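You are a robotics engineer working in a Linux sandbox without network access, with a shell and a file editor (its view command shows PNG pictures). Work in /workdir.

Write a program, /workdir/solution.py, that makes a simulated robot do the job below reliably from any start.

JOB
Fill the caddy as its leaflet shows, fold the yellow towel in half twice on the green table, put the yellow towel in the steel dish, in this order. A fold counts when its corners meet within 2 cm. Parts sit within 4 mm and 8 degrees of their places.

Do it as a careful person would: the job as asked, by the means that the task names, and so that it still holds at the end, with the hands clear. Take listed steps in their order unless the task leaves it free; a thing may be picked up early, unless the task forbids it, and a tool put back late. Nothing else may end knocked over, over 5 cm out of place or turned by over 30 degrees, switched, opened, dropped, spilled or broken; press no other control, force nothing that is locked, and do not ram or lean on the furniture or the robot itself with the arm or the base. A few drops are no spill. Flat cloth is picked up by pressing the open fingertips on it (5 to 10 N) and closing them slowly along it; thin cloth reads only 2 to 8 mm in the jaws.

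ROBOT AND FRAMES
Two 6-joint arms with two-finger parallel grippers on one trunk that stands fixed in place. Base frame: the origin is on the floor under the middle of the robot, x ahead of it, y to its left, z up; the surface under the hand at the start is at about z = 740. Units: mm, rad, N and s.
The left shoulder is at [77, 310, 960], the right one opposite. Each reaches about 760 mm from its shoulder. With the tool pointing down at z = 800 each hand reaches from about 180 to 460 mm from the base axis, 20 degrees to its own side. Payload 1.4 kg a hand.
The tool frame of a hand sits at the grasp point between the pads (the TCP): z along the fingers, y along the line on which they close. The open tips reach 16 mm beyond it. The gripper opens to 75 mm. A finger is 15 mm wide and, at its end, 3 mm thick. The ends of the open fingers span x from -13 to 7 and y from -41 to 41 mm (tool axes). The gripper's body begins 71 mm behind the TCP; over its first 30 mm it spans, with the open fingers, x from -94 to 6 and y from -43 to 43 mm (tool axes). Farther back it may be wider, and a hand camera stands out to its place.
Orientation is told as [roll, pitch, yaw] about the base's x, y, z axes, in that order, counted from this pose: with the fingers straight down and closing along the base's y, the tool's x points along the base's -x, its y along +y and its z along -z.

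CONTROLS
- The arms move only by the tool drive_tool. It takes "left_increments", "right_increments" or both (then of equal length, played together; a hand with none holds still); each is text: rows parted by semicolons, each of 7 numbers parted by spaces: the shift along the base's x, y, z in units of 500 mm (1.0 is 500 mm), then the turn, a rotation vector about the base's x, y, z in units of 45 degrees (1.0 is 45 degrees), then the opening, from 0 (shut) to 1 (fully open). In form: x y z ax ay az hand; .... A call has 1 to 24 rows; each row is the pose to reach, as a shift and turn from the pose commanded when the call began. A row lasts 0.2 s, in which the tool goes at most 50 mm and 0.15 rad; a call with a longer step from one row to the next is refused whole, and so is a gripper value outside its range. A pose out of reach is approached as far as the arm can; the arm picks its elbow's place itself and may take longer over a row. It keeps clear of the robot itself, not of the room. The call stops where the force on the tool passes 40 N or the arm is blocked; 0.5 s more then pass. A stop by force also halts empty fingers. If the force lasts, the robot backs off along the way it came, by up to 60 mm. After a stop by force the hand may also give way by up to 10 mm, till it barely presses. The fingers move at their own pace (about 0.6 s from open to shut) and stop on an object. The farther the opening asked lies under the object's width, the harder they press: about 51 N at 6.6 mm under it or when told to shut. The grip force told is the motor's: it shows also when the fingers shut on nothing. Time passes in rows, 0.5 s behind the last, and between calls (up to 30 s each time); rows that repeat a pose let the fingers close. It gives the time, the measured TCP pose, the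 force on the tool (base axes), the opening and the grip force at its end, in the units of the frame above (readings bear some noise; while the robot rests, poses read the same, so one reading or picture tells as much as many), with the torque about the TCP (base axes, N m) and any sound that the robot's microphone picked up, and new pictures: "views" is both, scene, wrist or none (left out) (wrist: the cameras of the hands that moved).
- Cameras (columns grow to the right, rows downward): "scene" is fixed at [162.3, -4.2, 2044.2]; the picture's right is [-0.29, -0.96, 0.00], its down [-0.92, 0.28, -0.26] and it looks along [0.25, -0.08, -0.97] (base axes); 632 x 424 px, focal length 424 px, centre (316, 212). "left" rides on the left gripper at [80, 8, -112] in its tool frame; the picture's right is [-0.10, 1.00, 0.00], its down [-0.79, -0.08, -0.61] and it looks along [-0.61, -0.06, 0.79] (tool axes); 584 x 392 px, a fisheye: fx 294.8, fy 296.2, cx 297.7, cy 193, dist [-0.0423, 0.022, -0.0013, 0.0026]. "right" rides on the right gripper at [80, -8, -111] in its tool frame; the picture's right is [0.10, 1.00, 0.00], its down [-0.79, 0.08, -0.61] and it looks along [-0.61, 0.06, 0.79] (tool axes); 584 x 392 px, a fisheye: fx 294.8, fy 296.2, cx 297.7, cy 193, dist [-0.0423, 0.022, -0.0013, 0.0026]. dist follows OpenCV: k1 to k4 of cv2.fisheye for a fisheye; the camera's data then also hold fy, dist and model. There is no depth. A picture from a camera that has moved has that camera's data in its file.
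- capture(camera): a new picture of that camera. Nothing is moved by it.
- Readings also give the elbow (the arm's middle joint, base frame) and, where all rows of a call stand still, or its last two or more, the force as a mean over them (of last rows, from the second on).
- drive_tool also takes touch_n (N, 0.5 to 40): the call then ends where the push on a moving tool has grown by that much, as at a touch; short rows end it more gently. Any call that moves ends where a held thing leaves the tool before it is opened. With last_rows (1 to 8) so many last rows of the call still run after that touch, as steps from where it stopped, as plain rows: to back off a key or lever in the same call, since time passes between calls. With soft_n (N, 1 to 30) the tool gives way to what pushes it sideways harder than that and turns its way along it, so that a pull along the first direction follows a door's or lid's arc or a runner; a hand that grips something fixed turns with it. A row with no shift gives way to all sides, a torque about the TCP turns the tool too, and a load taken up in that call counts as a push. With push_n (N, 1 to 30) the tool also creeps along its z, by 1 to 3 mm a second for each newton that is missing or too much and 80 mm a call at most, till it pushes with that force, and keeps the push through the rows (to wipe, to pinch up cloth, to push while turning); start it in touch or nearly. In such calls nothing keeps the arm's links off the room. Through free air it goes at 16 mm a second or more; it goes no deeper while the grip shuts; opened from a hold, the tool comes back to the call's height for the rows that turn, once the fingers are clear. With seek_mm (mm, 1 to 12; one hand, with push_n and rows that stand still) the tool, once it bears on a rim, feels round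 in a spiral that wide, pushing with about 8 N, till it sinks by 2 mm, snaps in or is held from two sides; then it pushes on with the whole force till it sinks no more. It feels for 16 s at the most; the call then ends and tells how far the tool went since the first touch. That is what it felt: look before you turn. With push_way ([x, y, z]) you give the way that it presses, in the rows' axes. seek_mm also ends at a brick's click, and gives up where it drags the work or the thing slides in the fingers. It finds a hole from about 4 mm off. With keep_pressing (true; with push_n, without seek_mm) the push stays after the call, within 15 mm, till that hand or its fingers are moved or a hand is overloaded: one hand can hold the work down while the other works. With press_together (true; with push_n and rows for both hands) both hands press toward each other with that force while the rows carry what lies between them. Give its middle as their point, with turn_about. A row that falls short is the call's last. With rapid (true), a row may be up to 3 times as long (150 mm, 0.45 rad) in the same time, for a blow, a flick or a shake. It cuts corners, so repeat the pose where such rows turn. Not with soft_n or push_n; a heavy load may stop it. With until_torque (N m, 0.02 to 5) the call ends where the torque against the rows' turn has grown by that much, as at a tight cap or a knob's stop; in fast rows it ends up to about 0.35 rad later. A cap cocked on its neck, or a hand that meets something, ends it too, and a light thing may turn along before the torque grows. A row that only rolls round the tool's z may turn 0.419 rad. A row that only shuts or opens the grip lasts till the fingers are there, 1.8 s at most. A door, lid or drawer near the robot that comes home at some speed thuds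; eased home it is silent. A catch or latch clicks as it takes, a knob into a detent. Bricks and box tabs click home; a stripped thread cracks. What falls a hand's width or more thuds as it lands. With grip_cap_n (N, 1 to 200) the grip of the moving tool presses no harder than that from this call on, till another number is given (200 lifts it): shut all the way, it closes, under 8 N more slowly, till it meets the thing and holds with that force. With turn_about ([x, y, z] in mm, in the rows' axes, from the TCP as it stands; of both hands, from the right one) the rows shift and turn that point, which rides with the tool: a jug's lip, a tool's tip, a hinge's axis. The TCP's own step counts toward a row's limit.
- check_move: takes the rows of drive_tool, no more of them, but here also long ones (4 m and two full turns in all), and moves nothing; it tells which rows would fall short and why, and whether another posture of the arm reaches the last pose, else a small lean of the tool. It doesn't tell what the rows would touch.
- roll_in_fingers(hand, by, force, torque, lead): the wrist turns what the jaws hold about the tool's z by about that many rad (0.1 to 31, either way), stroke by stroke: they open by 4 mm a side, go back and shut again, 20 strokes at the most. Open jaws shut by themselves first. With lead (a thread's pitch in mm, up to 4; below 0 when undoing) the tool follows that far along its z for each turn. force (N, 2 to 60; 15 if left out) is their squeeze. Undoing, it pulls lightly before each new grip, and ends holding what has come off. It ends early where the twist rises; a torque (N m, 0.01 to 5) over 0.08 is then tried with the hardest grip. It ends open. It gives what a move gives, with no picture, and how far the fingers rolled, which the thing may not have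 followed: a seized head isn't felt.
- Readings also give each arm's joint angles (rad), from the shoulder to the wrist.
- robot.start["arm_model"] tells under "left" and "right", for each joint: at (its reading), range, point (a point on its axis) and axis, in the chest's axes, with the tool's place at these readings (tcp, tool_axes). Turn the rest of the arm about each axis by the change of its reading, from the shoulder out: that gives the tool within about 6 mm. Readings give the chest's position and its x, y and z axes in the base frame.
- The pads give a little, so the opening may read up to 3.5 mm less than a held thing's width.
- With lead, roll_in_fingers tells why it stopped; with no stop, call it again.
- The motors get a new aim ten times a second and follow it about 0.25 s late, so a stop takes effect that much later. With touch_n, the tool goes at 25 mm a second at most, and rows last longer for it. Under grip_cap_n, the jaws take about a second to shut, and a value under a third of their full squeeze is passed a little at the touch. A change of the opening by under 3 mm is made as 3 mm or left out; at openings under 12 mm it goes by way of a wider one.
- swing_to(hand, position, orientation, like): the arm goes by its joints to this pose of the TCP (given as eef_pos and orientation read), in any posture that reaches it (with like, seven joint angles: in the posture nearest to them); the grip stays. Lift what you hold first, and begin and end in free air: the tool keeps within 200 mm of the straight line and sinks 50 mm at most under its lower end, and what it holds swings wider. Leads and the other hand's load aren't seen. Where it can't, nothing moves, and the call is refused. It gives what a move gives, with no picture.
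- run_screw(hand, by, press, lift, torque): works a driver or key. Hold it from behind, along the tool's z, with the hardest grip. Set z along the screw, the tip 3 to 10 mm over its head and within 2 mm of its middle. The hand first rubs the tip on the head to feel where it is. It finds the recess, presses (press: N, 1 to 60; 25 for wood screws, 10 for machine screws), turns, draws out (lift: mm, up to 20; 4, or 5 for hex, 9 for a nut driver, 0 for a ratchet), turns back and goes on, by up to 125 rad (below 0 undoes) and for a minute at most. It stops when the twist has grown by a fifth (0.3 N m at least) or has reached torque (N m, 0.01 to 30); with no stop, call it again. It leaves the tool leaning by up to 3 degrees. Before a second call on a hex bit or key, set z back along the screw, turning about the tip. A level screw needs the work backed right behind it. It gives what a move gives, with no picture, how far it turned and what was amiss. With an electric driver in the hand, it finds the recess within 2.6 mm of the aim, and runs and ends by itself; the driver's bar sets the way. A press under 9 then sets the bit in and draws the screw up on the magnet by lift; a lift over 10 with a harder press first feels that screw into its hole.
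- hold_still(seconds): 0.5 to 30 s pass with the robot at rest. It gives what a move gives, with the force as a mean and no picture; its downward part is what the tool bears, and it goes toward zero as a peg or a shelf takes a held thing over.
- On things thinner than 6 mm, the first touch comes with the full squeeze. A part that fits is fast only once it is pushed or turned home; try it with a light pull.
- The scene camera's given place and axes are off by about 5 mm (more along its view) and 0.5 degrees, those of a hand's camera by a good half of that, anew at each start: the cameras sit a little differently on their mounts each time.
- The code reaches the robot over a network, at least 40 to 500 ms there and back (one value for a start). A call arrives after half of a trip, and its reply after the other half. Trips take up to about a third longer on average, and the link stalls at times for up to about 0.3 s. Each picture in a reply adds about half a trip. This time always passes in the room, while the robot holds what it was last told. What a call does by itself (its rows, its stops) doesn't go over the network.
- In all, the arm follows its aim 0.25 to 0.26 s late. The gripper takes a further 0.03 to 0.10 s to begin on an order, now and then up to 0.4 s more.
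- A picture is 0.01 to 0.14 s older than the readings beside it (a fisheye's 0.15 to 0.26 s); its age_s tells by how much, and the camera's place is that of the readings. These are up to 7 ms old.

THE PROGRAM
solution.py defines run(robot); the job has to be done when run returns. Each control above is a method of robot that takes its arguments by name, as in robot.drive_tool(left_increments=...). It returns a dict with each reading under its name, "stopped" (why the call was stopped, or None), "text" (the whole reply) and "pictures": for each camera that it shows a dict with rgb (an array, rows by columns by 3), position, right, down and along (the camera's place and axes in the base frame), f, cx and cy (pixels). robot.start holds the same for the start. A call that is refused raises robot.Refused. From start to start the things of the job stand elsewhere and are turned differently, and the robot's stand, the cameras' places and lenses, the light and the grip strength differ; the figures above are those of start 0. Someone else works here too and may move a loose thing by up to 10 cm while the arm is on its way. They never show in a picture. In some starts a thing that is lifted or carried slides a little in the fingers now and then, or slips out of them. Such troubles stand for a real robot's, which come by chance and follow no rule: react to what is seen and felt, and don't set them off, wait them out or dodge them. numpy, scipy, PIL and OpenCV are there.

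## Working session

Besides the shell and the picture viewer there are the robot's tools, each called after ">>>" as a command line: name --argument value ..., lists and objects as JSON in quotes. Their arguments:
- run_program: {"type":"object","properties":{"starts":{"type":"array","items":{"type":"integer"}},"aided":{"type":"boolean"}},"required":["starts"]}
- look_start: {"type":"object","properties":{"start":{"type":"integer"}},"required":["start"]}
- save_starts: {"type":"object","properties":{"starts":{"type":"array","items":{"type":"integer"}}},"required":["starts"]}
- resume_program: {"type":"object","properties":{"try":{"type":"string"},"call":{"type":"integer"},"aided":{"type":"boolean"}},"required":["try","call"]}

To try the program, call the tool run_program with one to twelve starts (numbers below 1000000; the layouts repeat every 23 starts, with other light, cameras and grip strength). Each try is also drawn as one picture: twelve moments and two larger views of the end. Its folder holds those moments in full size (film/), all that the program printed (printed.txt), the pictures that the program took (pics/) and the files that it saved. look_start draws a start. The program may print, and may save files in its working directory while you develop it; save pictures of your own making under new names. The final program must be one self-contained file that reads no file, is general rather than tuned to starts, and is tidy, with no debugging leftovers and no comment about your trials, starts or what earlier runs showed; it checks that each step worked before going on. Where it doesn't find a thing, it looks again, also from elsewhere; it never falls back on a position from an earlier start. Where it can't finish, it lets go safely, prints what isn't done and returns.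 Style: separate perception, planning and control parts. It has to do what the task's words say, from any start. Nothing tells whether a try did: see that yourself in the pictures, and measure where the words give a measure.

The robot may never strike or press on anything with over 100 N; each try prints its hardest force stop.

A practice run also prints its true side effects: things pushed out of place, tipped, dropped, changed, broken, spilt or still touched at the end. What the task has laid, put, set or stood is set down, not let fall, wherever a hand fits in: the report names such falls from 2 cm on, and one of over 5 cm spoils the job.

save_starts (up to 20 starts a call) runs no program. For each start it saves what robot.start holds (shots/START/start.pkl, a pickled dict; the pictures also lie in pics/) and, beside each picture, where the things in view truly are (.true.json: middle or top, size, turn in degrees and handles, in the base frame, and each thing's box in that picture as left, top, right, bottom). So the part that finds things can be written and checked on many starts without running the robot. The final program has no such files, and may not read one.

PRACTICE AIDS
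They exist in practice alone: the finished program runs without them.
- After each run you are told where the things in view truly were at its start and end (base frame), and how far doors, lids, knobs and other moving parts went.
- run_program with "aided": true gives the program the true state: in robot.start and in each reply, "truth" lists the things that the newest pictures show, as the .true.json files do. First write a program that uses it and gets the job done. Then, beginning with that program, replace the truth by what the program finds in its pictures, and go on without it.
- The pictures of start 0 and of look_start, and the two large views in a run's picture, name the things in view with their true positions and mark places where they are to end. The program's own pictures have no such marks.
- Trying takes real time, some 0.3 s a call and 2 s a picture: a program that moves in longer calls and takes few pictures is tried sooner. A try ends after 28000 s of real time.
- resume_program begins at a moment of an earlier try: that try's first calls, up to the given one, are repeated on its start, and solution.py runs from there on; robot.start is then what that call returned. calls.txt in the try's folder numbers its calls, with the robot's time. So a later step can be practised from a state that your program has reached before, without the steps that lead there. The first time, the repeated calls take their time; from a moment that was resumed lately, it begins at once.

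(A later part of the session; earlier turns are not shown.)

```bash
cd /workdir; cat src/h_caddy.py; cat src/e_transfer.py
```

```text
from g_moves import *  # build: drop

# ======================================================================================
# Control: filling the caddy
# ======================================================================================
HOVER = 12.0


def rocked(hand, pivot, heights, angles):
    """Poses that lift the hand by these heights while it rocks round a point by these angles.

    The rocking keeps every joint sliding, so that friction does not hold the hand off its line.
    """
    about = Pose(pivot, np.eye(3))
    return [Pose(pivot + height * UP, rot(angle * heading(1.3 * k))) @ about.inverse() @ hand
            for k, (height, angle) in enumerate(zip(heights, angles))]


class CaddyWork:
    """Puts the parts into the caddy one by one, watching each from the pick to its seat."""

    def __init__(self, operator):
        self.operator, self.rig, self.scene, self.space = operator, operator.rig, operator.scene, operator.space
        self.planner = TransferPlanner(self.space)

    def foot(self, side):
        return (self.rig.hand(side) @ self.operator.loads[side].grip).p

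    def holds(self, side, name):
        return abs(self.rig.arms[side].width - grip_width(name) + 2.0) < (9.0 if name == "brush" else 5.0)

    def locate(self, name, surveys):
        """Look for a part that is not where it was: round its last place first, then all over the table."""
        scene, last = self.scene, self.scene.things.get(name)
        if last is not None:
            points = last.pose.p + Grid((-90.0, -90.0), (90.0, 90.0), 90.0).points(0.0).reshape(-1, 3)
            views = []
            for side in sorted(SIDES, key=lambda side: np.linalg.norm(self.rig.kinematics[side].base - last.pose.p)):
                try:
                    self.operator.park(other(side))
                    views.append(self.operator.view(side, points, (260.0, 330.0)))
                except Trouble:
                    continue
                if scene.find_part(name, views, scene.free_feet(views, last.pose.p, 170.0)):
                    return
        for _ in range(surveys):
            self.operator.survey()
            if name not in scene.lost:
                return

    def pick(self, side, name, stop):
        rig, scene, planned = self.rig, self.scene, self.scene.things[name]
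        self.operator.park(other(side))
        self.operator.go(side, stop.above, stop.opening)
        view = self.operator.look(side)
        part, share = fit_part([view], scene.things[name], on_level(4.0, 1.0, 0.005), scene.hidden(name, "towel"))
        note('sight', name, share, part.pose.p, planned.pose.p, view.shows_caddy)
        if share < 0.4:
            scene.lost.add(name)
            raise Trouble(f"the {name} is not where it was")
        scene.things[name] = part
        above, goal = (view.slack @ pose.shifted(part.pose.p - planned.pose.p) for pose in (stop.above, stop.pose))
        if np.linalg.norm(part.pose.p - planned.pose.p) > 8.0 or scene.lost or self.space.clearance(
                side, view.slack.inverse() @ goal, stop.opening, ignore=(name, "towel", "bowl", "arm")) < 0.5:
            raise Trouble(f"things have been moved near the {name}")
        if np.linalg.norm((above.p - rig.hand(side).p)[:2]) > 3.0:
            rig.move(side, above)
        steps = straight(above, goal, 14.0)
        rig.play(side, steps[:-1] + rocked(goal, goal.p, np.linspace(4.0, 0.0, 7), np.linspace(0.03, 0.0, 7)))
        miss = goal.twist_to(rig.hand(side))[:3]
        if np.linalg.norm(miss) > 5.0:
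            scene.lost.add(name)
            raise Trouble(f"the fingers have not got round the {name}")
        rig.drive({}, {side: [grip_width(name) + 3.0, grip_width(name) - 3.0, 0.0, 0.0]})
        note('gripped', name, rig.arms[side].width, miss)
        if not self.holds(side, name):
            rig.grip({side: stop.opening}, 2)
            scene.lost.add(name)
            raise Trouble(f"the fingers have missed the {name}")
        grip = rig.hand(side).inverse() @ view.slack @ scene.things.pop(name).pose
        self.operator.loads[side] = Load(name, grip.shifted((0.0, -grip.to_world(GRIPS[name][1] * UP)[1], 0.0)))
        self.measure_grip(side, self.operator.look(side), 0.3)

    def measure_grip(self, side, view, slide=0.6):
        """Measure how the part sits in the fingers, in which it may have slid."""
        load = self.operator.loads[side]
        part = load.solid(view.tool)
        lever = np.eye(6)
        lever[:3, 3:] = -skew(part.pose.p - view.tool.to_world((0.0, 0.0, 8.0)))
        axes = np.kron(np.eye(2), np.column_stack([np.cross(view.tool.R[:, 1], UP), view.tool.R[:, 1], UP]))
        fits = []
        for scale, handicap in ((1.0, 0.0), (3.0, 0.06), (8.0, 0.1)):
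            spread = np.diag(np.square([1.2 * scale, 0.8, slide * scale, 0.008, 0.018 * scale, 1e-4]))
            fitted, share = fit_part([view], part, lever @ axes @ spread @ axes.T @ lever.T, hidden_by([]),
                                     (3.0 * scale, 1.5 * scale + 2.0, 3.0, 2.0))
            note('  grip', scale, share, axes.T @ part.pose.twist_to(fitted.pose) * [1, 1, 1, 57, 57, 57], view.shows_caddy)
            fits.append((share - handicap, fitted))
            if share > 0.8 and scale == 1.0:
                break
        share, fitted = max(fits, key=lambda fit: fit[0])
        if share > 0.3:
            load.grip = view.tool.inverse() @ fitted.pose

    def upright(self, side, foot):
        """The hand's pose, turned as it is now, that holds its part upright with the foot at this point."""
        grip = self.operator.loads[side].grip
        part = self.rig.hand(side) @ grip
        return Pose(foot, rot(np.cross(part.R[:, 2], UP)) @ part.R) @ grip.inverse()

    def check_load(self, side):
        """Make sure that the part is still in the fingers."""
        load = self.operator.loads[side]
        if not self.holds(side, load.name):
            self.scene.things[load.name] = Solid.standing(load.shape, self.foot(side))
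            self.scene.lost.add(load.name)
            self.operator.loads[side] = None
            raise Trouble(f"the {load.name} has slipped out of the fingers")

    def enter(self, side, name, mouth, depth, offset):
        """Lower the part by sight through the mouth of its seat and `depth` farther; tells whether it went in."""
        rig = self.rig
        view = self.operator.look(side, expect_caddy=True)
        self.check_load(side)
        self.measure_grip(side, view)
        middle = view.slack.to_world(at_height(self.scene.seat(name).p, mouth)) + offset
        note('hover', name, self.foot(side) - middle, view.shows_caddy)
        if view.shows_caddy is False:
            self.scene.lost.add("caddy")
        if view.shows_caddy is False or np.linalg.norm((self.foot(side) - middle)[:2]) > 14.0:
            raise Trouble(f"the {name} is not over its seat")
        goal = self.upright(side, middle)
        heights = [HOVER - 2.0, 7.0, *np.linspace(5.0, -3.0, 14), -4.5, -6.0, -min(depth, 7.0) - 1.0]
        rig.play(side, rocked(goal, middle, heights, [0.02, *np.linspace(0.045, 0.0, 16), 0.0, 0.0]))
        self.scene.calibration.loosen_caddy(1.0)
        sunk = middle[2] - self.foot(side)[2]
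        note('enter', name, self.foot(side) - middle, rig.arms[side].force)
        if depth > 7.0 and sunk > 3.0:
            heights = np.linspace(-8.0, -depth - (name != "soap"), 4 + int(depth / 8))
            rig.play(side, rocked(goal, middle, [*heights, heights[-1]], np.linspace(0.02, 0.0, len(heights) + 1)))
            sunk = middle[2] - self.foot(side)[2]
            note('down', name, self.foot(side) - middle, rig.arms[side].force)
        if sunk > depth - (2.5 if depth < 7.0 else 5.0):
            return True
        rig.play(side, rocked(goal, middle, np.linspace(-sunk, HOVER, 7), np.linspace(0.02, 0.0, 7)))
        return False

    def release(self, side, stop, place):
        """Open the fingers with the arm at ease, go up, and see that the part is at its place."""
        rig, scene, name = self.rig, self.scene, self.operator.loads[side].name
        hand = rig.hand(side)
        rig.play(side, [hand] * 3, [stop.opening])
        if stop.shortfall:
            # The soap has left the fingers; narrowed, they cannot take the bowl along from within.
            rig.grip({side: stop.opening - 12.0}, 2)
        self.operator.loads[side] = None
        scene.things[name] = Solid(SHAPES[name], place)
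        above = hand.shifted(stop.above.p - stop.pose.p)
        rig.play(side, straight(hand, above, 12.0) + [above])
        return self.operator.look(side)

    def check_seat(self, name, view, again=True):
        """Whether the view shows the part in its seat; if not, the scene takes it as loose."""
        scene, seated = self.scene, Solid(SHAPES[name], self.scene.seat(name))
        if name == "soap" and scene.shows_soap_in_bowl(view):
            return True
        hidden = scene.hidden(name, "towel", *(("bowl",) if name == "lid" else ()))
        tight = fit_part([view], seated, on_level(1.0, 1.0, 0.02), hidden, (4.0, 2.5, 2.0))
        loose = fit_part([view], seated, on_level(5.0, 8.0, 0.1), hidden, (16.0, 8.0, 4.0, 2.5, 2.0))
        part, share = loose if loose[1] > tight[1] + 0.15 else tight
        miss = np.subtract(*(solid.pose.to_world(solid.shape.height / 2 * UP) for solid in (part, seated)))
        note('seated', name, tight[1], loose[1], miss, tilt_of(part.pose) * 57, view.shows_caddy)
        if share > 0.35 and math.hypot(*miss[:2], max(miss[2], 0.0)) < 3.5 and tilt_of(part.pose) < 0.1:
            return True
        if again:
            points = seated.pose.to_world([(x, y, 20.0) for x in (-50.0, 50.0) for y in (-50.0, 50.0)])
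            return self.check_seat(name, self.operator.view(view.side, points, (220.0, 270.0), expect_caddy=True), False)
        del scene.seated[name]
        scene.things[name] = part
        if share <= 0.35:
            scene.lost.add(name)
        return False

    def put(self, side, name):
        scene, load = self.scene, self.operator.loads[side]
        stop = self.planner.place(side, name, load.grip)
        if stop is None:
            self.set_down(side, name)
            raise Trouble(f"the {name} has to be taken anew")
        seat = scene.seat(name).p[2] + stop.shortfall
        mouth = CADDY_TOP if SEATS[name][0] == name else scene.seat("bowl").p[2] + SHAPES["bowl"].height
        lift = 25.0 if self.foot(side)[2] < CADDY_TOP + 5.0 else 0.0
        note('place', name, stop.shortfall, stop.opening, stop.merit)
        try:
            self.operator.go(side, stop.pose.shifted((mouth + HOVER - seat) * UP), lift=lift)
        finally:
            self.check_load(side)
        offsets = [np.zeros(3)] * 2 + [1.8 * heading(k * math.pi / 2) for k in (0, 2, 1, 3)]
        if not any(self.enter(side, name, mouth, mouth - seat, offset) for offset in offsets):
            self.set_down(side, name)
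            raise Trouble(f"the {name} does not go into its seat")
        scene.seated[name] = seat_in_caddy(name)
        if not self.check_seat(name, self.release(side, stop, scene.seat(name))):
            raise Trouble(f"the {name} does not sit in its seat")

    def set_down(self, side, name):
        """Stand the part on a free spot of the table."""
        load = self.operator.loads[side]
        stop = self.planner.set_down(side, name, load.grip)
        if stop is None:
            raise Trouble(f"there is no place for the {name}")
        self.operator.go(side, stop.pose.shifted(HOVER * UP), lift=20.0 if self.foot(side)[2] < CADDY_TOP else 0.0)
        self.check_load(side)
        view = self.operator.look(side)
        self.measure_grip(side, view)
        spot = view.slack.to_world((stop.pose @ load.grip).p)
        spot[2] = view.slack.to_world(at_height(spot, TABLE_Z))[2]
        goal = self.upright(side, spot)
        self.rig.play(side, rocked(goal, spot, np.linspace(HOVER - 3.0, -2.0, 8), np.linspace(0.02, 0.0, 8)))
        self.release(side, stop, Pose(at_height(self.foot(side), TABLE_Z), np.eye(3)))

    def pull_caddy(self, side, hand, shift):
        """Take the empty caddy by the wall at its end and slide it along the table."""
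        rig, calibration = self.rig, self.scene.calibration
        planned = calibration.caddy
        self.operator.park(other(side))
        self.operator.go(side, hand.shifted(30.0 * UP), 42.0)
        view = self.operator.look(side, expect_caddy=True)
        hand = view.slack @ calibration.caddy @ planned.inverse() @ hand
        if np.linalg.norm((hand.p - rig.hand(side).p)[:2]) > 12.0:
            raise Trouble("the caddy has been moved")
        rig.play(side, rocked(hand, hand.p, np.linspace(26.0, 0.0, 9), np.linspace(0.03, 0.0, 9)))
        rig.grip({side: 0.0}, 4)
        start = rig.hand(side).p
        note('pull', shift, rig.arms[side].width, hand.twist_to(rig.hand(side))[:3])
        if 14.0 < rig.arms[side].width < 27.0:
            rig.move(side, hand.shifted(shift + 1.5 * UP), step=6.0, rest=2)
            calibration.state[calibration.CADDY][:2] += (rig.hand(side).p - start)[:2]
        calibration.loosen_caddy(6.0)
        rig.play(side, [rig.hand(side)] * 3, [42.0])
        self.operator.rise(side, 50.0)
        self.operator.look(side, expect_caddy=True)
        note('pulled', calibration.state[calibration.CADDY])

    def make_room(self):
        """Slide the caddy out from under the robot's plate, if its holes lie too near that."""
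        for _ in range(3):
            pull = self.planner.caddy_pull()
            if pull is None:
                return
            try:
                self.pull_caddy(*pull)
            except Trouble as trouble:
                print(f"Trying again: {trouble}.")

    def push_caddy(self, side, first, last):
        """Slide the filled caddy along the table with the open fingers, and find it at its new place."""
        rig, calibration = self.rig, self.scene.calibration
        planned = calibration.caddy
        self.operator.park(other(side))
        self.operator.go(side, first.shifted(50.0 * UP), FULL_OPENING, ignore=("towel",))
        view = self.operator.look(side, expect_caddy=True)
        note('push', side, first.p, last.p, view.shows_caddy, calibration.caddy.p - planned.p)
        if np.linalg.norm(calibration.caddy.p - planned.p) > 8.0:
            raise Trouble("the caddy has been moved")
        rig.move(side, first, step=15.0)
        way = unit(last.p - first.p)
        rig.move(side, first.shifted(16.0 * way), step=6.0, rest=0)
        rig.move(side, last, step=11.0)
        rig.settle({side: last}, 4.0, 2)
        hand = rig.hand(side)
        moved = hand @ first.shifted(12.0 * way).inverse() @ planned
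        calibration.state[calibration.CADDY] = (*moved.p[:2], bearing(moved.R[:, 0]))
        calibration.loosen_caddy(8.0)
        self.scene.follow_caddy()
        back = hand.shifted(-14.0 * way)
        rig.move(side, back, back.shifted(50.0 * UP), step=12.0)
        self.scene.lost.add("caddy")
        self.find_lost()
        note('pushed', moved.p, calibration.state[calibration.CADDY])

    def slide_to(self, y):
        """Slide the filled caddy sideways till its middle is at this y; tells whether it got there."""
        for _ in range(5):
            if abs(self.scene.calibration.caddy.p[1] - y) < 15.0:
                return True
            push = self.planner.caddy_push(y)
            if push is None:
                break
            try:
                self.push_caddy(*push)
            except Trouble as trouble:
                print(f"Trying again: {trouble}.")
        return False

    def find_lost(self, wanted=None):
        """Look for the things that have gone from their places, and for the wanted part hardest."""
        if "caddy" in self.scene.lost:
            self.scene.lost.discard("caddy")
            side = next((side for side in SIDES if self.operator.loads[side]), "left")
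            points = self.scene.calibration.caddy.to_world([(x, y, 0.0) for x in (-130, 0, 130) for y in (-80, 80)])
            self.operator.park(other(side))
            self.operator.view(side, points, (300.0, 350.0), expect_caddy=True)
        if any(self.operator.loads.values()):
            return
        if wanted is not None and wanted not in self.scene.things:
            self.scene.lost.add(wanted)
        for name in sorted(self.scene.lost):
            if name in self.scene.lost:
                self.locate(name, 2 if name == wanted else 1)
        missing, self.scene.lost = self.scene.lost, set()
        if wanted in missing:
            raise Trouble(f"the {wanted} cannot be found")

    def install(self, name):
        """Bring the part into its seat."""
        failed = []
        for _ in range(7):
            side = next((side for side in SIDES if self.operator.loads[side]), None)
            try:
                self.find_lost(name)
                if side is None:
                    transfer = self.planner.transfer(name, failed)
                    if transfer is None:
                        self.scene.lost.add(name)
                        raise Trouble(f"no hand can take the {name}")
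                    side = transfer.side
                    note('==', name, side, round(math.degrees(math.acos(-transfer.pick.pose.R[2, 2]))), self.rig.reply['t'])
                    self.pick(side, name, transfer.pick)
                self.put(side, name)
                return
            except Trouble as trouble:
                note('TROUBLE', trouble)
                print(f"Trying again: {trouble}.")
                if side is not None:
                    failed.append(side)
                    self.operator.rise(side, 40.0)
        raise Trouble(f"the {name} does not get into the caddy")

    def fill(self):
        self.make_room()
        for name in SEATS:
            self.install(name)
from e_space import *  # build: drop

# ======================================================================================
# Planning: taking a part from one place to another
# ======================================================================================
# Heights above a part's foot: of the fingertips, and of the middle of the stretch that the pads hold.
GRIPS = {"bowl": (25.0, 34.0), "soap": (15.0, 21.0), "lid": (12.5, 19.5), "wax": (34.0, 44.0),
         "oil": (27.0, 37.0), "talc": (45.0, 57.0), "flask": (38.0, 50.0), "brush": (64.0, 77.0)}
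HOLES_BEYOND = 240.0
TILTS = (-0.15, 0.0, 0.12, 0.25, 0.4, 0.55, 0.7, 0.85)
TURNS = np.radians([0, 15, -15, 30, -30, 45, -45, 60, -60, 75, -75, 90, -90, 105, -105])


def grip_width(name):
    return 2 * SHAPES[name].radius_at(GRIPS[name][1])


def grip_pose(name, foot, yaw, tilt):
    """The hand that holds the upright part with its foot at this point."""
    tips, middle = GRIPS[name]
    hand = tip_pose(np.asarray(foot) + tips * UP, hand_axes(yaw, tilt))
    z = np.arange(FINGER_TIP, -15.0, -0.5)
    pad = hand.to_world(np.stack([np.maximum((6.5 + finger_far_edge(z)) / 2, -5.0), 0 * z, z], axis=1))
    centre = pad[np.argmin(np.abs(pad[:, 2] - foot[2] - middle))]
    return hand.shifted(at_height(foot - centre, 0.0))


class Stop:
    """Where a hand takes or leaves a part: its pose, the pose above it, its opening, and how good that is."""

    def __init__(self, pose, above, opening, merit):
        self.pose, self.above, self.opening, self.merit = pose, above, opening, merit
        self.shortfall = 0.0


class Transfer:
    def __init__(self, side, pick, merit):
        self.side, self.pick, self.merit = side, pick, merit


def best_of(choices):
    return max(filter(None, choices), key=lambda choice: choice.merit, default=None)


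class TransferPlanner:
    """Chooses the hand, its tilt and its turns at both ends so that the part stays upright and nothing is touched."""

    def __init__(self, space):
        self.space, self.scene = space, space.scene

    def stop(self, side, name, pose, plays, ignore=(), least=3.0):
        """The stop at this pose, with the fingers clear of the part by the widest of the plays that fits; or None."""
        space, kinematics = self.space, self.space.kinematics[side]
        above = pose.shifted((SHAPES[name].height - GRIPS[name][0] + 18.0) * UP)
        if not space.reaches(side, pose, 0.12) or not space.reaches(side, above, 0.06):
            return None
        ease = 5.0 * min(kinematics.margin(above), 0.4) - 1.2 * abs(kinematics.inverse(pose)[0][5])
        for play in plays:
            opening = min(FULL_OPENING, grip_width(name) + 2 * play)
            room = min(space.clearance(side, place, opening, ignore=(name, "arm", "towel", *ignore))
                       for place in (pose, pose.toward(above, 0.5), above))
            if room >= least + 0.5 * (play - plays[-1]):
                towel = self.scene.things.get("towel")
                soft = 0.0 if towel is None else min(0.0, towel.gap(space.balls(side, pose, opening)))
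                eye = (pose @ space.calibration.mounts[side]).p + 25.0 * UP
                below = at_height(pose.p, CADDY_TOP) + np.outer(np.arange(0.0, -41.0, -10.0), (1.0, 0.0, 0.0))
                blind = PLATE.hides(eye, below).mean()
                return Stop(pose, above, opening, min(room, 10.0) + play + 0.2 * soft + ease - 5.0 * blind)
        return None

    def pick(self, side, name, tilt):
        """The best stop at the part, which stands upright or nearly so."""
        part = self.scene.things[name].pose
        yaws = self.space.kinematics[side].azimuth(part.p) + TURNS
        lean = Pose(part.p, rot(np.cross(UP, part.R[:, 2])))
        ignore = ("bowl",) if name in ("soap", "lid") and part.p[2] > TABLE_Z + 5.0 else ()
        return best_of(self.stop(side, name, lean @ grip_pose(name, np.zeros(3), yaw, tilt), (8.0, 5.0), ignore)
                       for yaw in yaws)

    def upright_poses(self, side, foot, grip):
        """Hand poses all round that hold the part, gripped at `grip` in the tool frame, upright on this point."""
        hand = Pose(foot, np.eye(3)) @ grip.inverse()
        first = self.space.kinematics[side].azimuth(foot) - bearing(np.cross(hand.R[:, 1], UP))
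        return [Pose(foot, rot_z(first + turn)) @ grip.inverse() for turn in TURNS]

    def place(self, side, name, grip):
        """The best stop that leaves the part in its seat, or as little short of it as the fingers can go."""
        seat = self.scene.seat(name).p
        if name != "soap":
            ignore = ("caddy", "bowl") if name == "lid" else ("caddy",)
            return best_of(self.stop(side, name, pose, (6.0, 3.5), ignore) for pose in self.upright_poses(side, seat, grip))
        for shortfall in np.arange(0.0, 24.1, 3.0):
            stop = best_of(self.stop(side, name, pose, (1.5,), least=1.0)
                           for pose in self.upright_poses(side, seat + shortfall * UP, grip)[::2])
            if stop is not None:
                stop.shortfall, stop.merit = shortfall, stop.merit - 0.5 * shortfall - 8.0 * (shortfall > 16.0)
                return stop
        return None

    def free_spots(self, name):
        """Places on the table where the part could stand clear of the other things, the handiest first."""
        spots = Grid((260.0, -350.0), (500.0, 450.0), 30.0).points(TABLE_Z).reshape(-1, 3)
        room = np.min([thing.distance(spots + 8.0 * UP) for key, thing in self.scene.things.items() if key != name]
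                      + [self.scene.calibration.inside_table(spots) - 30.0], axis=0) - SHAPES[name].radius
        handy = np.minimum(room, 60.0) - 0.15 * np.linalg.norm((spots - (350.0, 100.0, 0.0))[:, :2], axis=1)
        return [spots[k] for k in np.argsort(-handy) if room[k] > 20.0]

    def set_down(self, side, name, grip):
        """The best stop that leaves the part upright on a free spot of the table."""
        for spot in self.free_spots(name)[:12]:
            stop = best_of(self.stop(side, name, pose, (6.0,)) for pose in self.upright_poses(side, spot, grip))
            if stop is not None:
                return stop
        return None

    def caddy_pull(self):
        """The hand, its pose on the wall at the bowl's hole, and the shift that gets the holes clear of the plate.

        None if they are clear as it is.
        """
        space, caddy = self.space, self.scene.calibration.caddy
        need = HOLES_BEYOND - min(self.scene.seat(name).p[0] for name in CADDY_HOLES)
        if need < 10.0:
            return None
        x, y, radius = CADDY_HOLES["bowl"]
        wall = caddy.to_world(((x - radius - CADDY_HALF[0]) / 2, y, -11.0))
        hand = tip_pose(wall, hand_axes(bearing(caddy.R[:, 1] * np.sign(caddy.R[0, 1])), -0.1))
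        rim = np.column_stack([caddy.to_world(caddy_outline(()).points) - 15.0 * UP, np.ones(len(caddy_outline(()).points))])
        parts = [thing for name, thing in self.scene.things.items() if name not in ("caddy", "towel")]
        pulls = []
        for side, ahead, across in itertools.product(SIDES, np.arange(need, 9.0, -9.0), (0.0, 15.0, -15.0, 30.0, -30.0)):
            shift = np.array([ahead, across, 0.0])
            if all(space.reaches(side, hand.shifted(step)) for step in (shift, 40.0 * UP)):
                room = min(thing.gap(rim + (*shift, 0.0)) for thing in parts)
                room = min(room, space.clearance(side, hand.shifted(shift), 40.0, ignore=("caddy", "towel", "arm")) + 8.0)
                merit = min(room, 20.0) + 0.6 * ahead - 0.1 * abs(across) + 5.0 * min(space.kinematics[side].margin(hand), 0.5)
                pulls += [(merit, side, hand, shift)] if room > 10.0 else []
        return max(pulls, key=lambda pull: pull[0])[1:] if pulls else None

    def caddy_push(self, y):
        """The hand that slides the filled caddy farthest toward this y, with its first and last pose; or None.

        The open fingers push on an end of the caddy, with their straight edges or, tilted, with their sloping ones.
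        """
        space, caddy = self.space, self.scene.calibration.caddy
        need = y - caddy.p[1]
        way = caddy.R[:, 0] * np.sign(caddy.R[1, 0] * need)
        face = at_height(caddy.p - way * CADDY_HALF[0], TABLE_Z + 11.0)
        square = rot_z(math.atan(way[0] / way[1]))
        pushes = []
        for side, (sign, tilt), off in itertools.product(SIDES, ((-1, 0.0), (-1, -0.15), (1, 0.6), (1, 0.75)), (0.0, 12.0)):
            touch = tip_pose(face - 7.0 * way + (off, 0.0, 0.0), hand_axes(bearing(sign * way), tilt))
            first = touch.shifted(-12.0 * way)
            room = min(space.clearance(side, pose, FULL_OPENING, ignore=("caddy", "towel", "arm"))
                       for pose in (touch, first.shifted(50.0 * UP), first))
            if room < 3.0 or not all(space.reaches(side, first.shifted(rise * UP), 0.1) for rise in (0.0, 50.0)):
                continue
            for share in (1.0, 0.8, 0.6, 0.4, 0.2):
                last = Pose(caddy.p + (0.0, share * need, 0.0), square) @ touch.shifted(-caddy.p)
                if all(space.reaches(side, pose, 0.1) and space.clearance(
                        side, pose, FULL_OPENING, ignore=(*SEATS, "caddy", "towel", "arm")) > 3.0
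                       for pose in straight(touch, last) + [last.shifted(50.0 * UP - 12.0 * way)]):
                    pushes.append((10.0 * share - abs(tilt) + 0.02 * min(room, 15.0) - 0.01 * off, side, first, last))
                    break
        return max(pushes, key=lambda push: push[0])[1:] if pushes else None

    def transfer(self, name, shunned=()):
        """The best way to take the part so that it can be put in its seat, or else be set down somewhere handier."""
        picks = [(side, tilt, self.pick(side, name, tilt)) for side, tilt in itertools.product(SIDES, TILTS)]
        for finish in (self.place, self.set_down):
            transfers = []
            for side, tilt, pick in picks:
                end = pick and finish(side, name, pick.pose.inverse() @ self.scene.things[name].pose)
                if end:
                    merit = pick.merit + end.merit - 6.0 * abs(tilt - 0.1) - 6.0 * shunned.count(side)
                    transfers.append(Transfer(side, pick, merit))
            if transfers:
                return best_of(transfers)
        return None
```

```bash
cd /workdir; cat src/c_things.py; cat src/d_scene.py
```

```text
from b_calib import *  # build: drop

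# ======================================================================================
# Perception: solid things on the table
# ======================================================================================
# Each colour as mean and spread of log(red/green), log(blue/green) and log(green).
COLOURS = {
    "table": ((-0.21, -0.14, 4.92), (0.05, 0.04, 0.2)),
    "mirror": ((-0.2, -0.18, 4.5), (0.1, 0.08, 0.3)),
    "steel": ((0.0, -0.03, 5.0), (0.06, 0.07, 0.35)),
    "inside": ((0.02, -0.06, 4.6), (0.06, 0.06, 0.3)),
    "white": ((-0.02, 0.01, 5.3), (0.06, 0.06, 0.25)),
    "mint": ((-0.08, -0.08, 5.1), (0.05, 0.05, 0.25)),
    "cream": ((0.05, -0.16, 5.0), (0.06, 0.07, 0.28)),
    "paper": ((0.05, -0.08, 5.15), (0.06, 0.06, 0.25)),
    "pink": ((0.23, 0.0, 5.2), (0.06, 0.06, 0.35)),
    "teal": ((-0.68, -0.08, 4.3), (0.22, 0.07, 0.25)),
    "blue": ((-0.27, 0.52, 4.05), (0.14, 0.24, 0.3)),
    "yellow": ((0.16, -0.62, 5.15), (0.06, 0.15, 0.25)),
    "green": ((-0.55, -0.32, 4.65), (0.14, 0.1, 0.25)),
    "amber": ((0.48, -0.42, 4.3), (0.18, 0.2, 0.27)),
    "brown": ((0.37, -0.38, 4.5), (0.09, 0.12, 0.33)),
    "tan": ((0.17, -0.3, 4.82), (0.06, 0.07, 0.25)),
    "black": ((-0.07, -0.02, 3.95), (0.1, 0.1, 0.35)),
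}
COLOUR_NAMES = list(COLOURS)
COLOUR_MEANS, COLOUR_SPREADS = np.array(list(COLOURS.values())).transpose(1, 0, 2)
TABLE_COLOUR, MIRROR_COLOUR, NOTHING = 0, 1, -1


def tones(rgb):
    logs = np.log(rgb + 10.0)
    return np.stack([logs[..., 0] - logs[..., 1], logs[..., 2] - logs[..., 1], logs[..., 1]], axis=-1)


def likeness(rgb, colour):
    """How well pixels suit a colour (an index, or an array of them): from 0 to 1."""
    return (1.0 + np.sum(((tones(rgb) - COLOUR_MEANS[colour]) / COLOUR_SPREADS[colour]) ** 2, axis=-1) / 8.0) ** -3


def is_towel(rgb):
    r, g, b = rgb[..., 0], rgb[..., 1], rgb[..., 2]
    return (g > 1.6 * b) & (g > 0.74 * r) & (g < 1.04 * r) & (r > 25)


def line_of_sight(eye, points):
    """Unit rays from the eye to the points, and their lengths."""
    rays = np.asarray(points, float) - eye
    lengths = np.linalg.norm(rays, axis=-1)
    return rays / lengths[..., None], lengths


class Thing:
    """Something that takes up room: it tells its distance from points, and which points it hides from an eye."""

    def gap(self, balls):
        return np.min(self.distance(balls[:, :3]) - balls[:, 3])


class Block(Thing):
    """A convex solid, given by the normals of its faces and their distances from the pose's origin."""

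    def __init__(self, pose, normals, distances):
        self.pose, self.normals, self.distances = pose, np.array(normals, float), np.array(distances, float)

    @staticmethod
    def box(pose, half):
        return Block(pose, np.vstack([np.eye(3), -np.eye(3)]), np.tile(half, 2))

    def distance(self, points):
        return np.max(self.pose.to_local(points) @ self.normals.T - self.distances, axis=-1)

    def hides(self, eye, points, slack=2.0):
        start = self.normals @ self.pose.to_local(eye) - self.distances - slack
        rise = self.pose.to_local(points) @ self.normals.T - self.distances - slack - start
        share = -start / np.where(np.abs(rise) < 1e-9, 1e-9, rise)
        enter, leave = np.where(rise < 0, share, 0.0).max(axis=-1), np.where(rise < 0, 1.0, share).min(axis=-1)
        return enter < np.minimum(leave, 0.97)


class Shape:
    """A round body, outlined by (radius, height, colour of the stretch that ends there) from its foot up."""

    def __init__(self, *outline):
        self.corners = np.array([corner[:2] for corner in outline], float)
        self.colours = np.array([COLOUR_NAMES.index(corner[2]) for corner in outline[1:]] + [NOTHING])
        self.radius, self.height = self.corners.max(axis=0)
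        self.outside = self.corners[:int(np.argmax(self.corners[:, 1])) + 1]

    def balls(self):
        """Small balls (x, y, z, radius) all over the outside."""
        levels = np.unique(np.round([*np.arange(0.0, self.height, 12.0), *self.outside[:, 1]]))
        rings = [Curve.circle((0.0, 0.0, z), self.radius_at(z + 0.3) - 1.0, int(self.radius / 2) + 4).points for z in levels]
        return np.column_stack([np.vstack(rings), np.full(sum(map(len, rings)), 1.5)])

    def radius_at(self, z):
        return np.interp(z, self.outside[:, 1], self.outside[:, 0])

    def cast(self, eye, rays):
        """How far unit rays from the eye (own frame) go till they meet the body, and the colours that they meet."""
        (r0, z0), (dr, dz) = self.corners[:-1].T, np.diff(self.corners, axis=0).T
        dz = np.where(np.abs(dz) < 0.01, 0.01, dz)
        radius, growth = r0 + dr / dz * (eye[2] - z0), dr / dz * rays[..., 2:]
        a = np.sum(rays[..., :2] ** 2, axis=-1, keepdims=True) - growth ** 2
        b = (rays[..., :2] @ eye[:2])[..., None] - radius * growth
        square = b * b - a * (eye[:2] @ eye[:2] - radius ** 2)
        depths = np.full(square.shape, np.inf)
        for sign in (1.0, -1.0):
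            depth = (sign * np.sqrt(np.maximum(square, 0.0)) - b) / np.where(np.abs(a) < 1e-12, 1e-12, a)
            share = (eye[2] + depth * rays[..., 2:] - z0) / dz
            depths = np.where((square > 0) & (share >= 0) & (share <= 1) & (depth > 0), np.minimum(depth, depths), depths)
        depth = depths.min(axis=-1)
        return depth, self.colours[np.where(np.isfinite(depth), depths.argmin(axis=-1), -1)]

    def curves(self, eye):
        """The rims, and the lines along which the sides turn away from the eye (own frame)."""
        curves = [Curve.circle((0.0, 0.0, z), r, int(2.5 * r) + 8) for r, z in self.corners if r > 0]
        for (r0, z0), (r1, z1) in zip(self.outside[:-1], self.outside[1:]):
            cosine = (r0 + (r1 - r0) * (eye[2] - z0) / max(z1 - z0, 1e-6)) / math.hypot(eye[0], eye[1])
            for sign in (1.0, -1.0) if abs(cosine) < 1 and z1 - z0 > 2.5 else ():
                spoke = heading(bearing(eye) + sign * math.acos(cosine))
                ends = r0 * spoke + z0 * UP, r1 * spoke + z1 * UP
                curves.append(Curve.line(0.9 * ends[0] + 0.1 * ends[1], 0.1 * ends[0] + 0.9 * ends[1], spoke, 2.5))
        return Curve.join(curves)

    @functools.lru_cache(maxsize=None)
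    def spots(self, elevation):
        """Points that a far eye toward +x sees at this elevation, on the body and just beside it, with their colours."""
        back, up = rot((0.0, -elevation, 0.0))[:, [0, 2]].T
        span = 2 * self.radius * math.sin(elevation) + self.height * math.cos(elevation)
        step = math.sqrt(2 * self.radius * span / 55)
        plane = np.mgrid[-14:15, -14:15].transpose(1, 2, 0) * step @ np.array([(0.0, 1.0, 0.0), up])
        eye = self.height / 2 * UP + 350.0 * back
        rays = line_of_sight(eye, plane + self.height / 2 * UP)[0]
        depth, colours = self.cast(eye, rays)
        gap, nearest = ndimage.distance_transform_edt(colours == NOTHING, return_indices=True)
        beside = (gap > 1.1) & (gap < 2.1) & (np.indices(gap.shape).sum(axis=0) % 2 == 0)
        points = eye + rays * depth[tuple(nearest)][..., None]
        return points[gap == 0], colours[gap == 0], points[beside], colours[tuple(nearest)][beside]


SHAPES = {
    "bowl": Shape((0, 0), (21, 0, "mirror"), (23.5, 4, "mirror"), (23.5, 20, "mirror"), (28.6, 25, "mirror"),
                  (29, 40.8, "mirror"), (27.7, 42.3, "white"), (26, 41.4, "white"), (26, 27, "inside"), (20.5, 22, "inside"),
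                  (20.5, 4, "inside"), (0, 4, "inside")),
    "soap": Shape((0, 0), (17, 0, "pink"), (18.6, 2.6, "pink"), (18.6, 23.3, "pink"), (16.7, 26, "pink"), (0, 26, "pink")),
    "lid": Shape((0, 0), (24.7, 0, "mirror"), (24.7, 5.8, "mirror"), (29.7, 6.2, "mirror"), (29.7, 7, "white"),
                 (6.9, 11.1, "white"), (6.9, 24.2, "brown"), (5.5, 26, "brown"), (0, 26, "brown")),
    "wax": Shape((0, 0), (10.3, 0, "teal"), (10.9, 0.8, "teal"), (10.9, 33.8, "teal"), (9.9, 33.8, "teal"),
                 (9.9, 52.6, "white"), (7.5, 55.9, "white"), (0, 55.9, "white")),
    "oil": Shape((0, 0), (10.8, 0, "blue"), (11.4, 0.9, "blue"), (11.4, 18.2, "blue"), (11.4, 39.9, "cream"),
                 (11.4, 44.6, "blue"), (7.6, 49.8, "blue"), (8.5, 50.4, "yellow"), (8.5, 63.2, "yellow"),
                 (7.9, 63.8, "yellow"), (0, 63.8, "yellow")),
    "talc": Shape((0, 0), (13.2, 0, "steel"), (14, 1.3, "steel"), (14, 19.5, "steel"), (14, 57.5, "mint"),
                  (14, 65.6, "steel"), (14.1, 65.7, "green"), (14.1, 72.9, "green"), (11.8, 75.1, "green"),
                  (0, 75.1, "green")),
    "flask": Shape((0, 0), (17, 0, "amber"), (18, 1.8, "amber"), (18, 21, "amber"), (18, 51.6, "cream"),
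                   (18, 60.8, "amber"), (7.8, 72.6, "amber"), (7.8, 75.8, "amber"), (10.4, 76.1, "black"),
                   (10.4, 88.8, "black"), (9.5, 90, "black"), (0, 90, "black")),
    "brush": Shape((0, 0), (14.1, 0, "black"), (15, 1.4, "black"), (15, 21, "black"), (12.4, 31.8, "black"),
                   (14.1, 40.5, "black"), (12.3, 46.6, "black"), (9.8, 46.8, "black"), (16.7, 80.8, "tan"),
                   (11.2, 88.7, "tan"), (0, 91, "tan")),
}


class Solid(Thing):
    """A round body at its place."""

    def __init__(self, shape, pose):
        self.shape, self.pose = shape, pose

    @staticmethod
    def standing(shape, point, z=TABLE_Z):
        return Solid(shape, Pose(at_height(point, z), np.eye(3)))

    def distance(self, points):
        local = self.pose.to_local(points)
        spot = np.stack([np.hypot(local[..., 0], local[..., 1]), local[..., 2]], axis=-1)
        offsets, sides = spot[..., None, :] - self.shape.corners[:-1], np.diff(self.shape.corners, axis=0)
        share = np.clip(np.sum(offsets * sides, axis=-1) / (np.sum(sides ** 2, axis=-1) + 1e-9), 0.0, 1.0)
        gap = np.linalg.norm(offsets - share[..., None] * sides, axis=-1).min(axis=-1)
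        level = offsets[..., 1] / np.where(sides[:, 1] == 0, 1e-9, sides[:, 1])
        walls_beyond = np.sum((level >= 0) & (level < 1) & (offsets[..., 0] < level * sides[:, 0]), axis=-1)
        return np.where(walls_beyond % 2, -gap, gap)

    def gap(self, balls):
        local = self.pose.to_local(balls[:, :3])
        rough = np.maximum(np.hypot(local[:, 0], local[:, 1]) - self.shape.radius, local[:, 2] - self.shape.height)
        rough -= balls[:, 3]
        return rough.min() if rough.min() > 30.0 else min(30.0, super().gap(balls[rough <= 30.0]))

    def hides(self, eye, points, slack=2.0):
        eye = self.pose.to_local(eye)
        rays, lengths = line_of_sight(eye, self.pose.to_local(points))
        middle = self.shape.height / 2 * UP - eye
        near = np.linalg.norm(np.cross(rays, middle), axis=-1) < math.hypot(self.shape.height / 2, self.shape.radius) + slack
        hidden = np.zeros(lengths.shape, bool)
        for shift in np.array([(1, 0, 0.7), (-1, 0, 0.7), (0, 1, -0.7), (0, -1, -0.7)]) * slack if near.any() else ():
            hidden[near] |= self.shape.cast(eye + shift, rays[near])[0] < lengths[near] - slack - 1.0
        return hidden


def hidden_by(things):
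    """A test of which points these things hide from an eye."""
    def hidden(eye, points):
        return np.any([np.zeros(np.shape(points)[:-1], bool)] + [thing.hides(eye, points) for thing in things], axis=0)
    return hidden


def part_evidence(view, shape, feet):
    """For each place of the foot: how well the view agrees with the part (-1 to 1), and the weight of that."""
    sight, lengths = line_of_sight(view.camera.pose.p, feet + shape.height / 2 * UP)
    levels = np.round(np.arcsin(-sight[:, 2]) / 0.2).astype(int)
    agreement, weight = np.zeros(len(feet)), np.zeros(len(feet))
    for level in np.unique(levels[(levels >= 2) & (lengths < 650)]):
        chosen = (levels == level) & (lengths < 650)
        back = -sight[chosen] * (1, 1, 0) / (np.hypot(sight[chosen, 0], sight[chosen, 1])[:, None] + 1e-9)
        axes = np.stack([back, np.cross(UP, back), np.broadcast_to(UP, back.shape)], axis=1)
        on, on_colours, beside, beside_colours = shape.spots(min(level * 0.2, 1.5))
        on, on_colours = on[on_colours != MIRROR_COLOUR], on_colours[on_colours != MIRROR_COLOUR]
        inner, outer = (view.colours(feet[chosen, None] + points @ axes) for points in (on, beside))
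        shares = np.bincount(on_colours)[on_colours] ** -0.5
        shares /= shares.sum()
        fits = np.sqrt(likeness(inner, on_colours)) * (1.0 - likeness(inner, TABLE_COLOUR))
        spills = np.sqrt(likeness(outer, beside_colours)) * (1.0 - np.sqrt(likeness(outer, TABLE_COLOUR)))
        seen = np.isfinite(fits) @ shares
        agreement[chosen] = np.nan_to_num(fits) @ shares / (seen + 1e-6) - 0.7 * np.nan_to_num(spills).mean(axis=1)
        weight[chosen] = seen ** 2 * (300.0 / np.maximum(lengths[chosen], 250.0)) ** 2
    return agreement, weight


def search_part(views, shape, feet):
    """The likeliest of these places for the part's foot: how well the views agree with it, and the place."""
    def scores(places):
        agreement, weight = np.array([part_evidence(view, shape, places) for view in views]).transpose(1, 0, 2)
        return np.sum(agreement * weight, axis=0) / (weight.sum(axis=0) + 0.15)

    best = feet[np.argsort(-scores(feet))[:8]]
    fine = (best[:, None] + [(x, y, 0.0) for x in (-2.0, 0.0, 2.0) for y in (-2.0, 0.0, 2.0)]).reshape(-1, 3)
    values = scores(fine)
    return float(values.max()), fine[values.argmax()]


def part_edges(view, solid, reach, hidden):
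    """Points on the part's visible outlines, where the picture has their edges, the normals, and how many were sought."""
    camera, eye = view.camera, solid.pose.to_local(view.camera.pose.p)
    curve = solid.shape.curves(eye)
    placed = curve.placed(solid.pose)
    pixels, normals = placed.in_picture(camera)
    rays = camera.rays(pixels + normals * np.array([-1.5, -0.2, 0.2, 1.5])[:, None, None]) @ solid.pose.R
    depths, colours = solid.shape.cast(eye, rays)
    sought = (colours[1] != colours[2]) & (colours[0] == colours[1]) & (colours[2] == colours[3])
    sought &= depths[1:3].min(axis=0) > np.linalg.norm(curve.points - eye, axis=1) - 5.0
    sought &= (colours.max(axis=0) > MIRROR_COLOUR) & np.isfinite(sample(view.rgb, pixels)[:, 0])
    sought &= ~hidden(camera.pose.p, placed.points)
    covered = is_towel(sample(view.rgb, pixels - 2.5 * normals)) & is_towel(sample(view.rgb, pixels + 2.5 * normals))
    sought &= ~covered | np.any(colours == COLOUR_NAMES.index("yellow"), axis=0)
    pixels, normals, colours = pixels[sought], normals[sought], colours[:, sought]
    offsets = np.arange(-reach - 2.0, reach + 2.01, 0.5)
    values = profiles(view.rgb, pixels, normals, offsets)
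    strength = np.linalg.norm(values[:, 2:-6] - values[:, 6:-2], axis=-1)
    choice = np.sqrt(strength)
    for colour, other_colour, part in ((colours[0], colours[3], values[:, :-8]), (colours[3], colours[0], values[:, 8:])):
        choice *= np.where(colour[:, None] == NOTHING, 1.0 - 0.8 * likeness(part, other_colour[:, None]),
                           0.03 + np.sqrt(likeness(part, colour[:, None])))
    shift, sound = peak_offsets(strength, offsets[4:-4], 14.0, choice)
    sound &= np.nan_to_num(choice).max(axis=1, initial=0.0) > 0.6
    return curve.points[sought][sound], (pixels + normals * shift[:, None])[sound], normals[sound], len(sound)


def fit_part(views, solid, spread, hidden, reaches=(8.0, 4.0, 2.5, 2.0)):
    """Fit the part's pose, known to within `spread` (a covariance of its twist), to the views.

    Gives the part at its new place, and the share of its visible outlines that the pictures bear out.
    """
    state, information, share = np.zeros(6), np.linalg.inv(spread), 0.0
    for reach in reaches:
        trial = Solid(solid.shape, solid.pose.nudged(state))
        found = [part_edges(view, trial, reach, hidden) for view in views]
        if sum(len(edges[0]) for edges in found) < 8:
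            return solid, 0.0

        def residuals(twist):
            pose = solid.pose.nudged(twist)
            return np.concatenate([np.sum((view.camera.project(pose.to_world(points)) - edges) * normals, axis=1)
                                   for view, (points, edges, normals, _) in zip(views, found)])

        steps = np.array([0.01] * 3 + [1e-4] * 3)
        state, _, errors = robust_fit(residuals, state, information, steps, max(0.5, reach / 4), 2.0, 4)
        share = np.sum(np.abs(errors) < 1.0) / max(20, sum(edges[3] for edges in found))
    return Solid(solid.shape, solid.pose.nudged(state)), share


def on_level(shift, rise=0.05, tip=1e-4):
    """The covariance of a twist that mostly shifts a thing along the table."""
    return np.diag(np.square([shift, shift, rise, tip, tip, 1e-4]))


DISH_HALF = np.array([142.5, 107.5, 15.0])
DISH_FLOOR = TABLE_Z + 4.0
LEAFLET_HALF = np.array([96.5, 210.0])
LEAFLET_HEIGHT = 266.0


def top_view(views, points, colour):
    """How well the points suit a colour, as a mean over the views that see them, the steeper ones foremost."""
    total, weights = np.zeros(points.shape[:-1]), np.zeros(points.shape[:-1])
    for view in views:
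        suits = np.sqrt(likeness(view.colours(points), COLOUR_NAMES.index(colour)))
        weight = np.isfinite(suits) * np.clip(-line_of_sight(view.camera.pose.p, points)[0][..., 2] - 0.3, 0, 1) ** 2
        total, weights = total + np.nan_to_num(suits) * weight, weights + weight
    return total / (weights + 0.01)


def search_slab(layer, grid, yaws, half, ring):
    """The best match (score from -1 to 1, level pose) of a rectangle that is positive in the layer.

    `ring` tells for points in the rectangle's frame whether the layer is to be negative there.
    """
    cells = int((math.hypot(*half) + 30.0) / grid.cell)
    offsets = (np.stack(np.indices((2 * cells + 1,) * 2), axis=-1) - cells) * grid.cell
    best = (-np.inf, None)
    for yaw in yaws:
        local = offsets @ rot_z(yaw)[:2, :2]
        beyond = np.max(np.abs(local) - half, axis=-1)
        inside, outside = beyond < 0, (beyond > 0) & (beyond < 20.0) & ring(local)
        kernel = 0.5 * (inside / inside.sum() - outside / outside.sum())
        score = cv2.filter2D(layer.astype(np.float32), -1, kernel.astype(np.float32), borderType=cv2.BORDER_CONSTANT)
        cell = np.unravel_index(score.argmax(), score.shape)
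        if score[cell] > best[0]:
            best = (float(score[cell]), Pose(grid.place(cell, TABLE_Z), grid.frame.R @ rot_z(yaw)))
    return best


def table_grid(calibration, cell):
    return Grid(-TABLE_HALF, TABLE_HALF, cell, calibration.table)


def search_dish(views, calibration):
    """The steel dish as a block, or None."""
    grid = table_grid(calibration, 4.0)
    points = grid.points(TABLE_Z + 2 * DISH_HALF[2])
    layer = top_view(views, points, "steel") - top_view(views, points, "table")
    score, pose = search_slab(layer, grid, np.radians(np.arange(-90.0, 90.0, 2.0)), DISH_HALF[:2], lambda local: True)
    return Block.box(pose.shifted(DISH_HALF[2] * UP), DISH_HALF) if score > 0.3 else None


def search_leaflet(views, calibration):
    """The leaflet, which stands like a tent, as a block found by the foot of its front; or None."""
    grid = table_grid(calibration, 3.0)
    points = grid.points(TABLE_Z)
    layer = top_view(views, points, "paper") - top_view(views, points, "table")
    score, foot = search_slab(layer, grid, np.radians(np.arange(-50.0, 50.1, 2.0)), (7.0, LEAFLET_HALF[1]),
                              lambda local: local[..., 0] < 7.0)
    pose = foot @ Pose((LEAFLET_HALF[0] - 12.0, 0.0, 0.0), np.eye(3))
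    slope = unit((LEAFLET_HEIGHT, 0.0, LEAFLET_HALF[0]))
    faces = [slope, slope * (-1, 1, 1), (0, 1, 0), (0, -1, 0), UP]
    distances = [LEAFLET_HALF[0] * slope[0]] * 2 + [LEAFLET_HALF[1]] * 2 + [LEAFLET_HEIGHT]
    return Block(pose, faces, distances) if score > 0.25 else None
from d_towel import *  # build: drop

# ======================================================================================
# Perception: the scene as a whole
# ======================================================================================
# The plate that carries the arms reaches out over the table.
PLATE = Block.box(Pose((0.0, 0.0, 841.0), np.eye(3)), (168.0, 500.0, 16.0))
HOLE_DEPTH = 17.0
# Where each part belongs, in the leaflet's order: its hole, and its foot's height above that hole's floor.
SEATS = {"bowl": ("bowl", 0.0), "soap": ("bowl", 4.0), "lid": ("bowl", 36.0), "wax": ("wax", 0.0),
         "oil": ("oil", 0.0), "talc": ("talc", 0.0), "flask": ("flask", 0.0), "brush": ("brush", 0.0)}


def seat_in_caddy(name):
    hole, rise = SEATS[name]
    return Pose((*CADDY_HOLES[hole][:2], rise - HOLE_DEPTH), np.eye(3))


class Scene:
    """Where the things are, kept up to date from the views."""

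    def __init__(self, calibration):
        self.calibration = calibration
        self.things = {}
        self.seated = {}
        self.lost = set()

    @property
    def empty_holes(self):
        return [name for name in CADDY_HOLES if name not in self.seated]

    def seat(self, name):
        return self.calibration.caddy @ seat_in_caddy(name)

    def hidden(self, *but, held=()):
        return hidden_by([thing for name, thing in self.things.items() if name not in but] + [PLATE, *held])

    def follow_caddy(self):
        caddy = self.calibration.caddy
        half_height = (CADDY_TOP - TABLE_Z) / 2
        self.things["caddy"] = Block.box(caddy.shifted(-half_height * UP), (*CADDY_HALF, half_height))
        for name, place in self.seated.items():
            self.things[name] = Solid(SHAPES[name], caddy @ place)

    def align(self, view, held=()):
        """Place the view exactly, by the caddy and the table's edges. Tells whether the caddy was where it is thought to be."""
        found = self.calibration.absorb(view, self.empty_holes, self.hidden("caddy", held=held))
        if self.calibration.has_caddy:
            self.follow_caddy()
        return found

    def find_caddy(self, views, held=()):
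        """Search the views for the caddy (near its last place, if it had one), and confirm it by its edges."""
        calibration = self.calibration
        known, last = calibration.has_caddy, calibration.state[calibration.CADDY].copy()
        grid = Grid(last[:2] - 250.0, last[:2] + 250.0, 3.0) if known else Grid((50.0, -750.0), (800.0, 750.0), 4.0)
        yaws = last[2] + np.arange(-0.9, 0.91, 0.075) if known else np.arange(0.0, 2 * math.pi, 0.1)
        for view in views:
            score, place = search_caddy(view, grid, yaws, self.empty_holes)
            if score > 0.3:
                calibration.set_caddy(place)
                self.follow_caddy()
                if self.align(view, held):
                    return True
        calibration.set_caddy(last)
        calibration.has_caddy = known
        self.follow_caddy()
        return False

    def free_feet(self, views, middle=None, reach=None):
        """Places on the table that the views show as not bare and that no large thing takes up."""
        points = table_grid(self.calibration, 5.0).points(TABLE_Z).reshape(-1, 3)
        keep = top_view(views, points, "table") < 0.62
        keep &= np.any([np.isfinite(view.colours(points)[:, 0]) for view in views], axis=0)
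        for name in {"caddy", "dish", "leaflet"} & set(self.things):
            keep &= self.things[name].distance(points + 5.0 * UP) > 3.0
        return points[keep if middle is None else keep & (np.linalg.norm(points - middle, axis=1) < reach)]

    def find_part(self, name, views, feet):
        """Search these places for a loose part; tells whether it was found."""
        for _ in range(3):
            score, foot = search_part(views, SHAPES[name], feet) if len(feet) else (0.0, None)
            if score < 0.3:
                break
            near = sorted(views, key=lambda view: -part_evidence(view, SHAPES[name], foot[None])[1][0])[:3]
            part, share = fit_part(near, Solid.standing(SHAPES[name], foot), on_level(4.0), self.hidden(name, "towel"))
            if share > 0.45:
                self.things[name] = part
                self.lost.discard(name)
                return True
            feet = feet[np.linalg.norm(feet - foot, axis=1) > 15.0]
        self.lost.add(name)
        return False

    def take_in(self, views, in_hand=()):
        """Find everything anew in views of the whole table."""
        self.things = {}
        for view in views:
            self.calibration.place(view)
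        if not self.find_caddy(views):
            self.things = {}
            return
        for view in views:
            self.align(view)
        if not self.calibration.has_table:
            self.calibration.set_table(search_table(views))
            for view in views + views:
                self.align(view)
        for name, search in (("dish", search_dish), ("leaflet", search_leaflet)):
            thing = search(views, self.calibration)
            self.things.update({name: thing} if thing else {})
        feet = self.free_feet(views)
        for name in SEATS:
            if name not in self.seated and name not in in_hand:
                self.find_part(name, views, feet)
        towel = TowelMap(self.calibration.table.p, TABLE_HALF[1], 4.0)
        for view in views:
            towel.add(view)
        if towel.area:
            self.things["towel"] = Heap(towel)

    def check_parts(self, view, held=()):
        """See whether the loose parts that the view should show are still there, and follow those that are not."""
        for name in [name for name in SEATS if name in self.things and name not in self.seated]:
            part = self.things[name]
            axis = part.pose.to_world(np.outer((0.1, 0.5, 0.9), part.shape.height * UP))
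            agreement, weight = part_evidence(view, part.shape, part.pose.p[None])
            if weight[0] < 0.45 or self.hidden(name, held=held)(view.camera.pose.p, axis).any():
                continue
            fitted, share = fit_part([view], part, on_level(3.0), self.hidden(name, held=held))
            if share > 0.45:
                self.things[name] = fitted
            elif agreement[0] < 0.25:
                self.find_part(name, [view], self.free_feet([view], part.pose.p, 130.0))

    def shows_soap_in_bowl(self, view):
        """Whether the bowl stands in its hole and is pink where the seated soap has its top."""
        seat = self.seat("soap")
        top = seat.to_world(Curve.circle((0.0, 0.0, SHAPES["soap"].height), 10.0, 24).points)
        pink = likeness(view.colours(top), COLOUR_NAMES.index("pink"))
        bowl = fit_part([view], self.things["bowl"], on_level(1.0, 1.0, 0.02), hidden_by([PLATE]), (4.0, 2.5, 2.0))
        note('soap', np.sum(pink > 0.1), np.isfinite(pink).sum(), np.nanmedian(pink), bowl[1])
        return np.sum(pink > 0.05) >= max(8, 0.7 * np.isfinite(pink).sum()) and bowl[1] > 0.3
```

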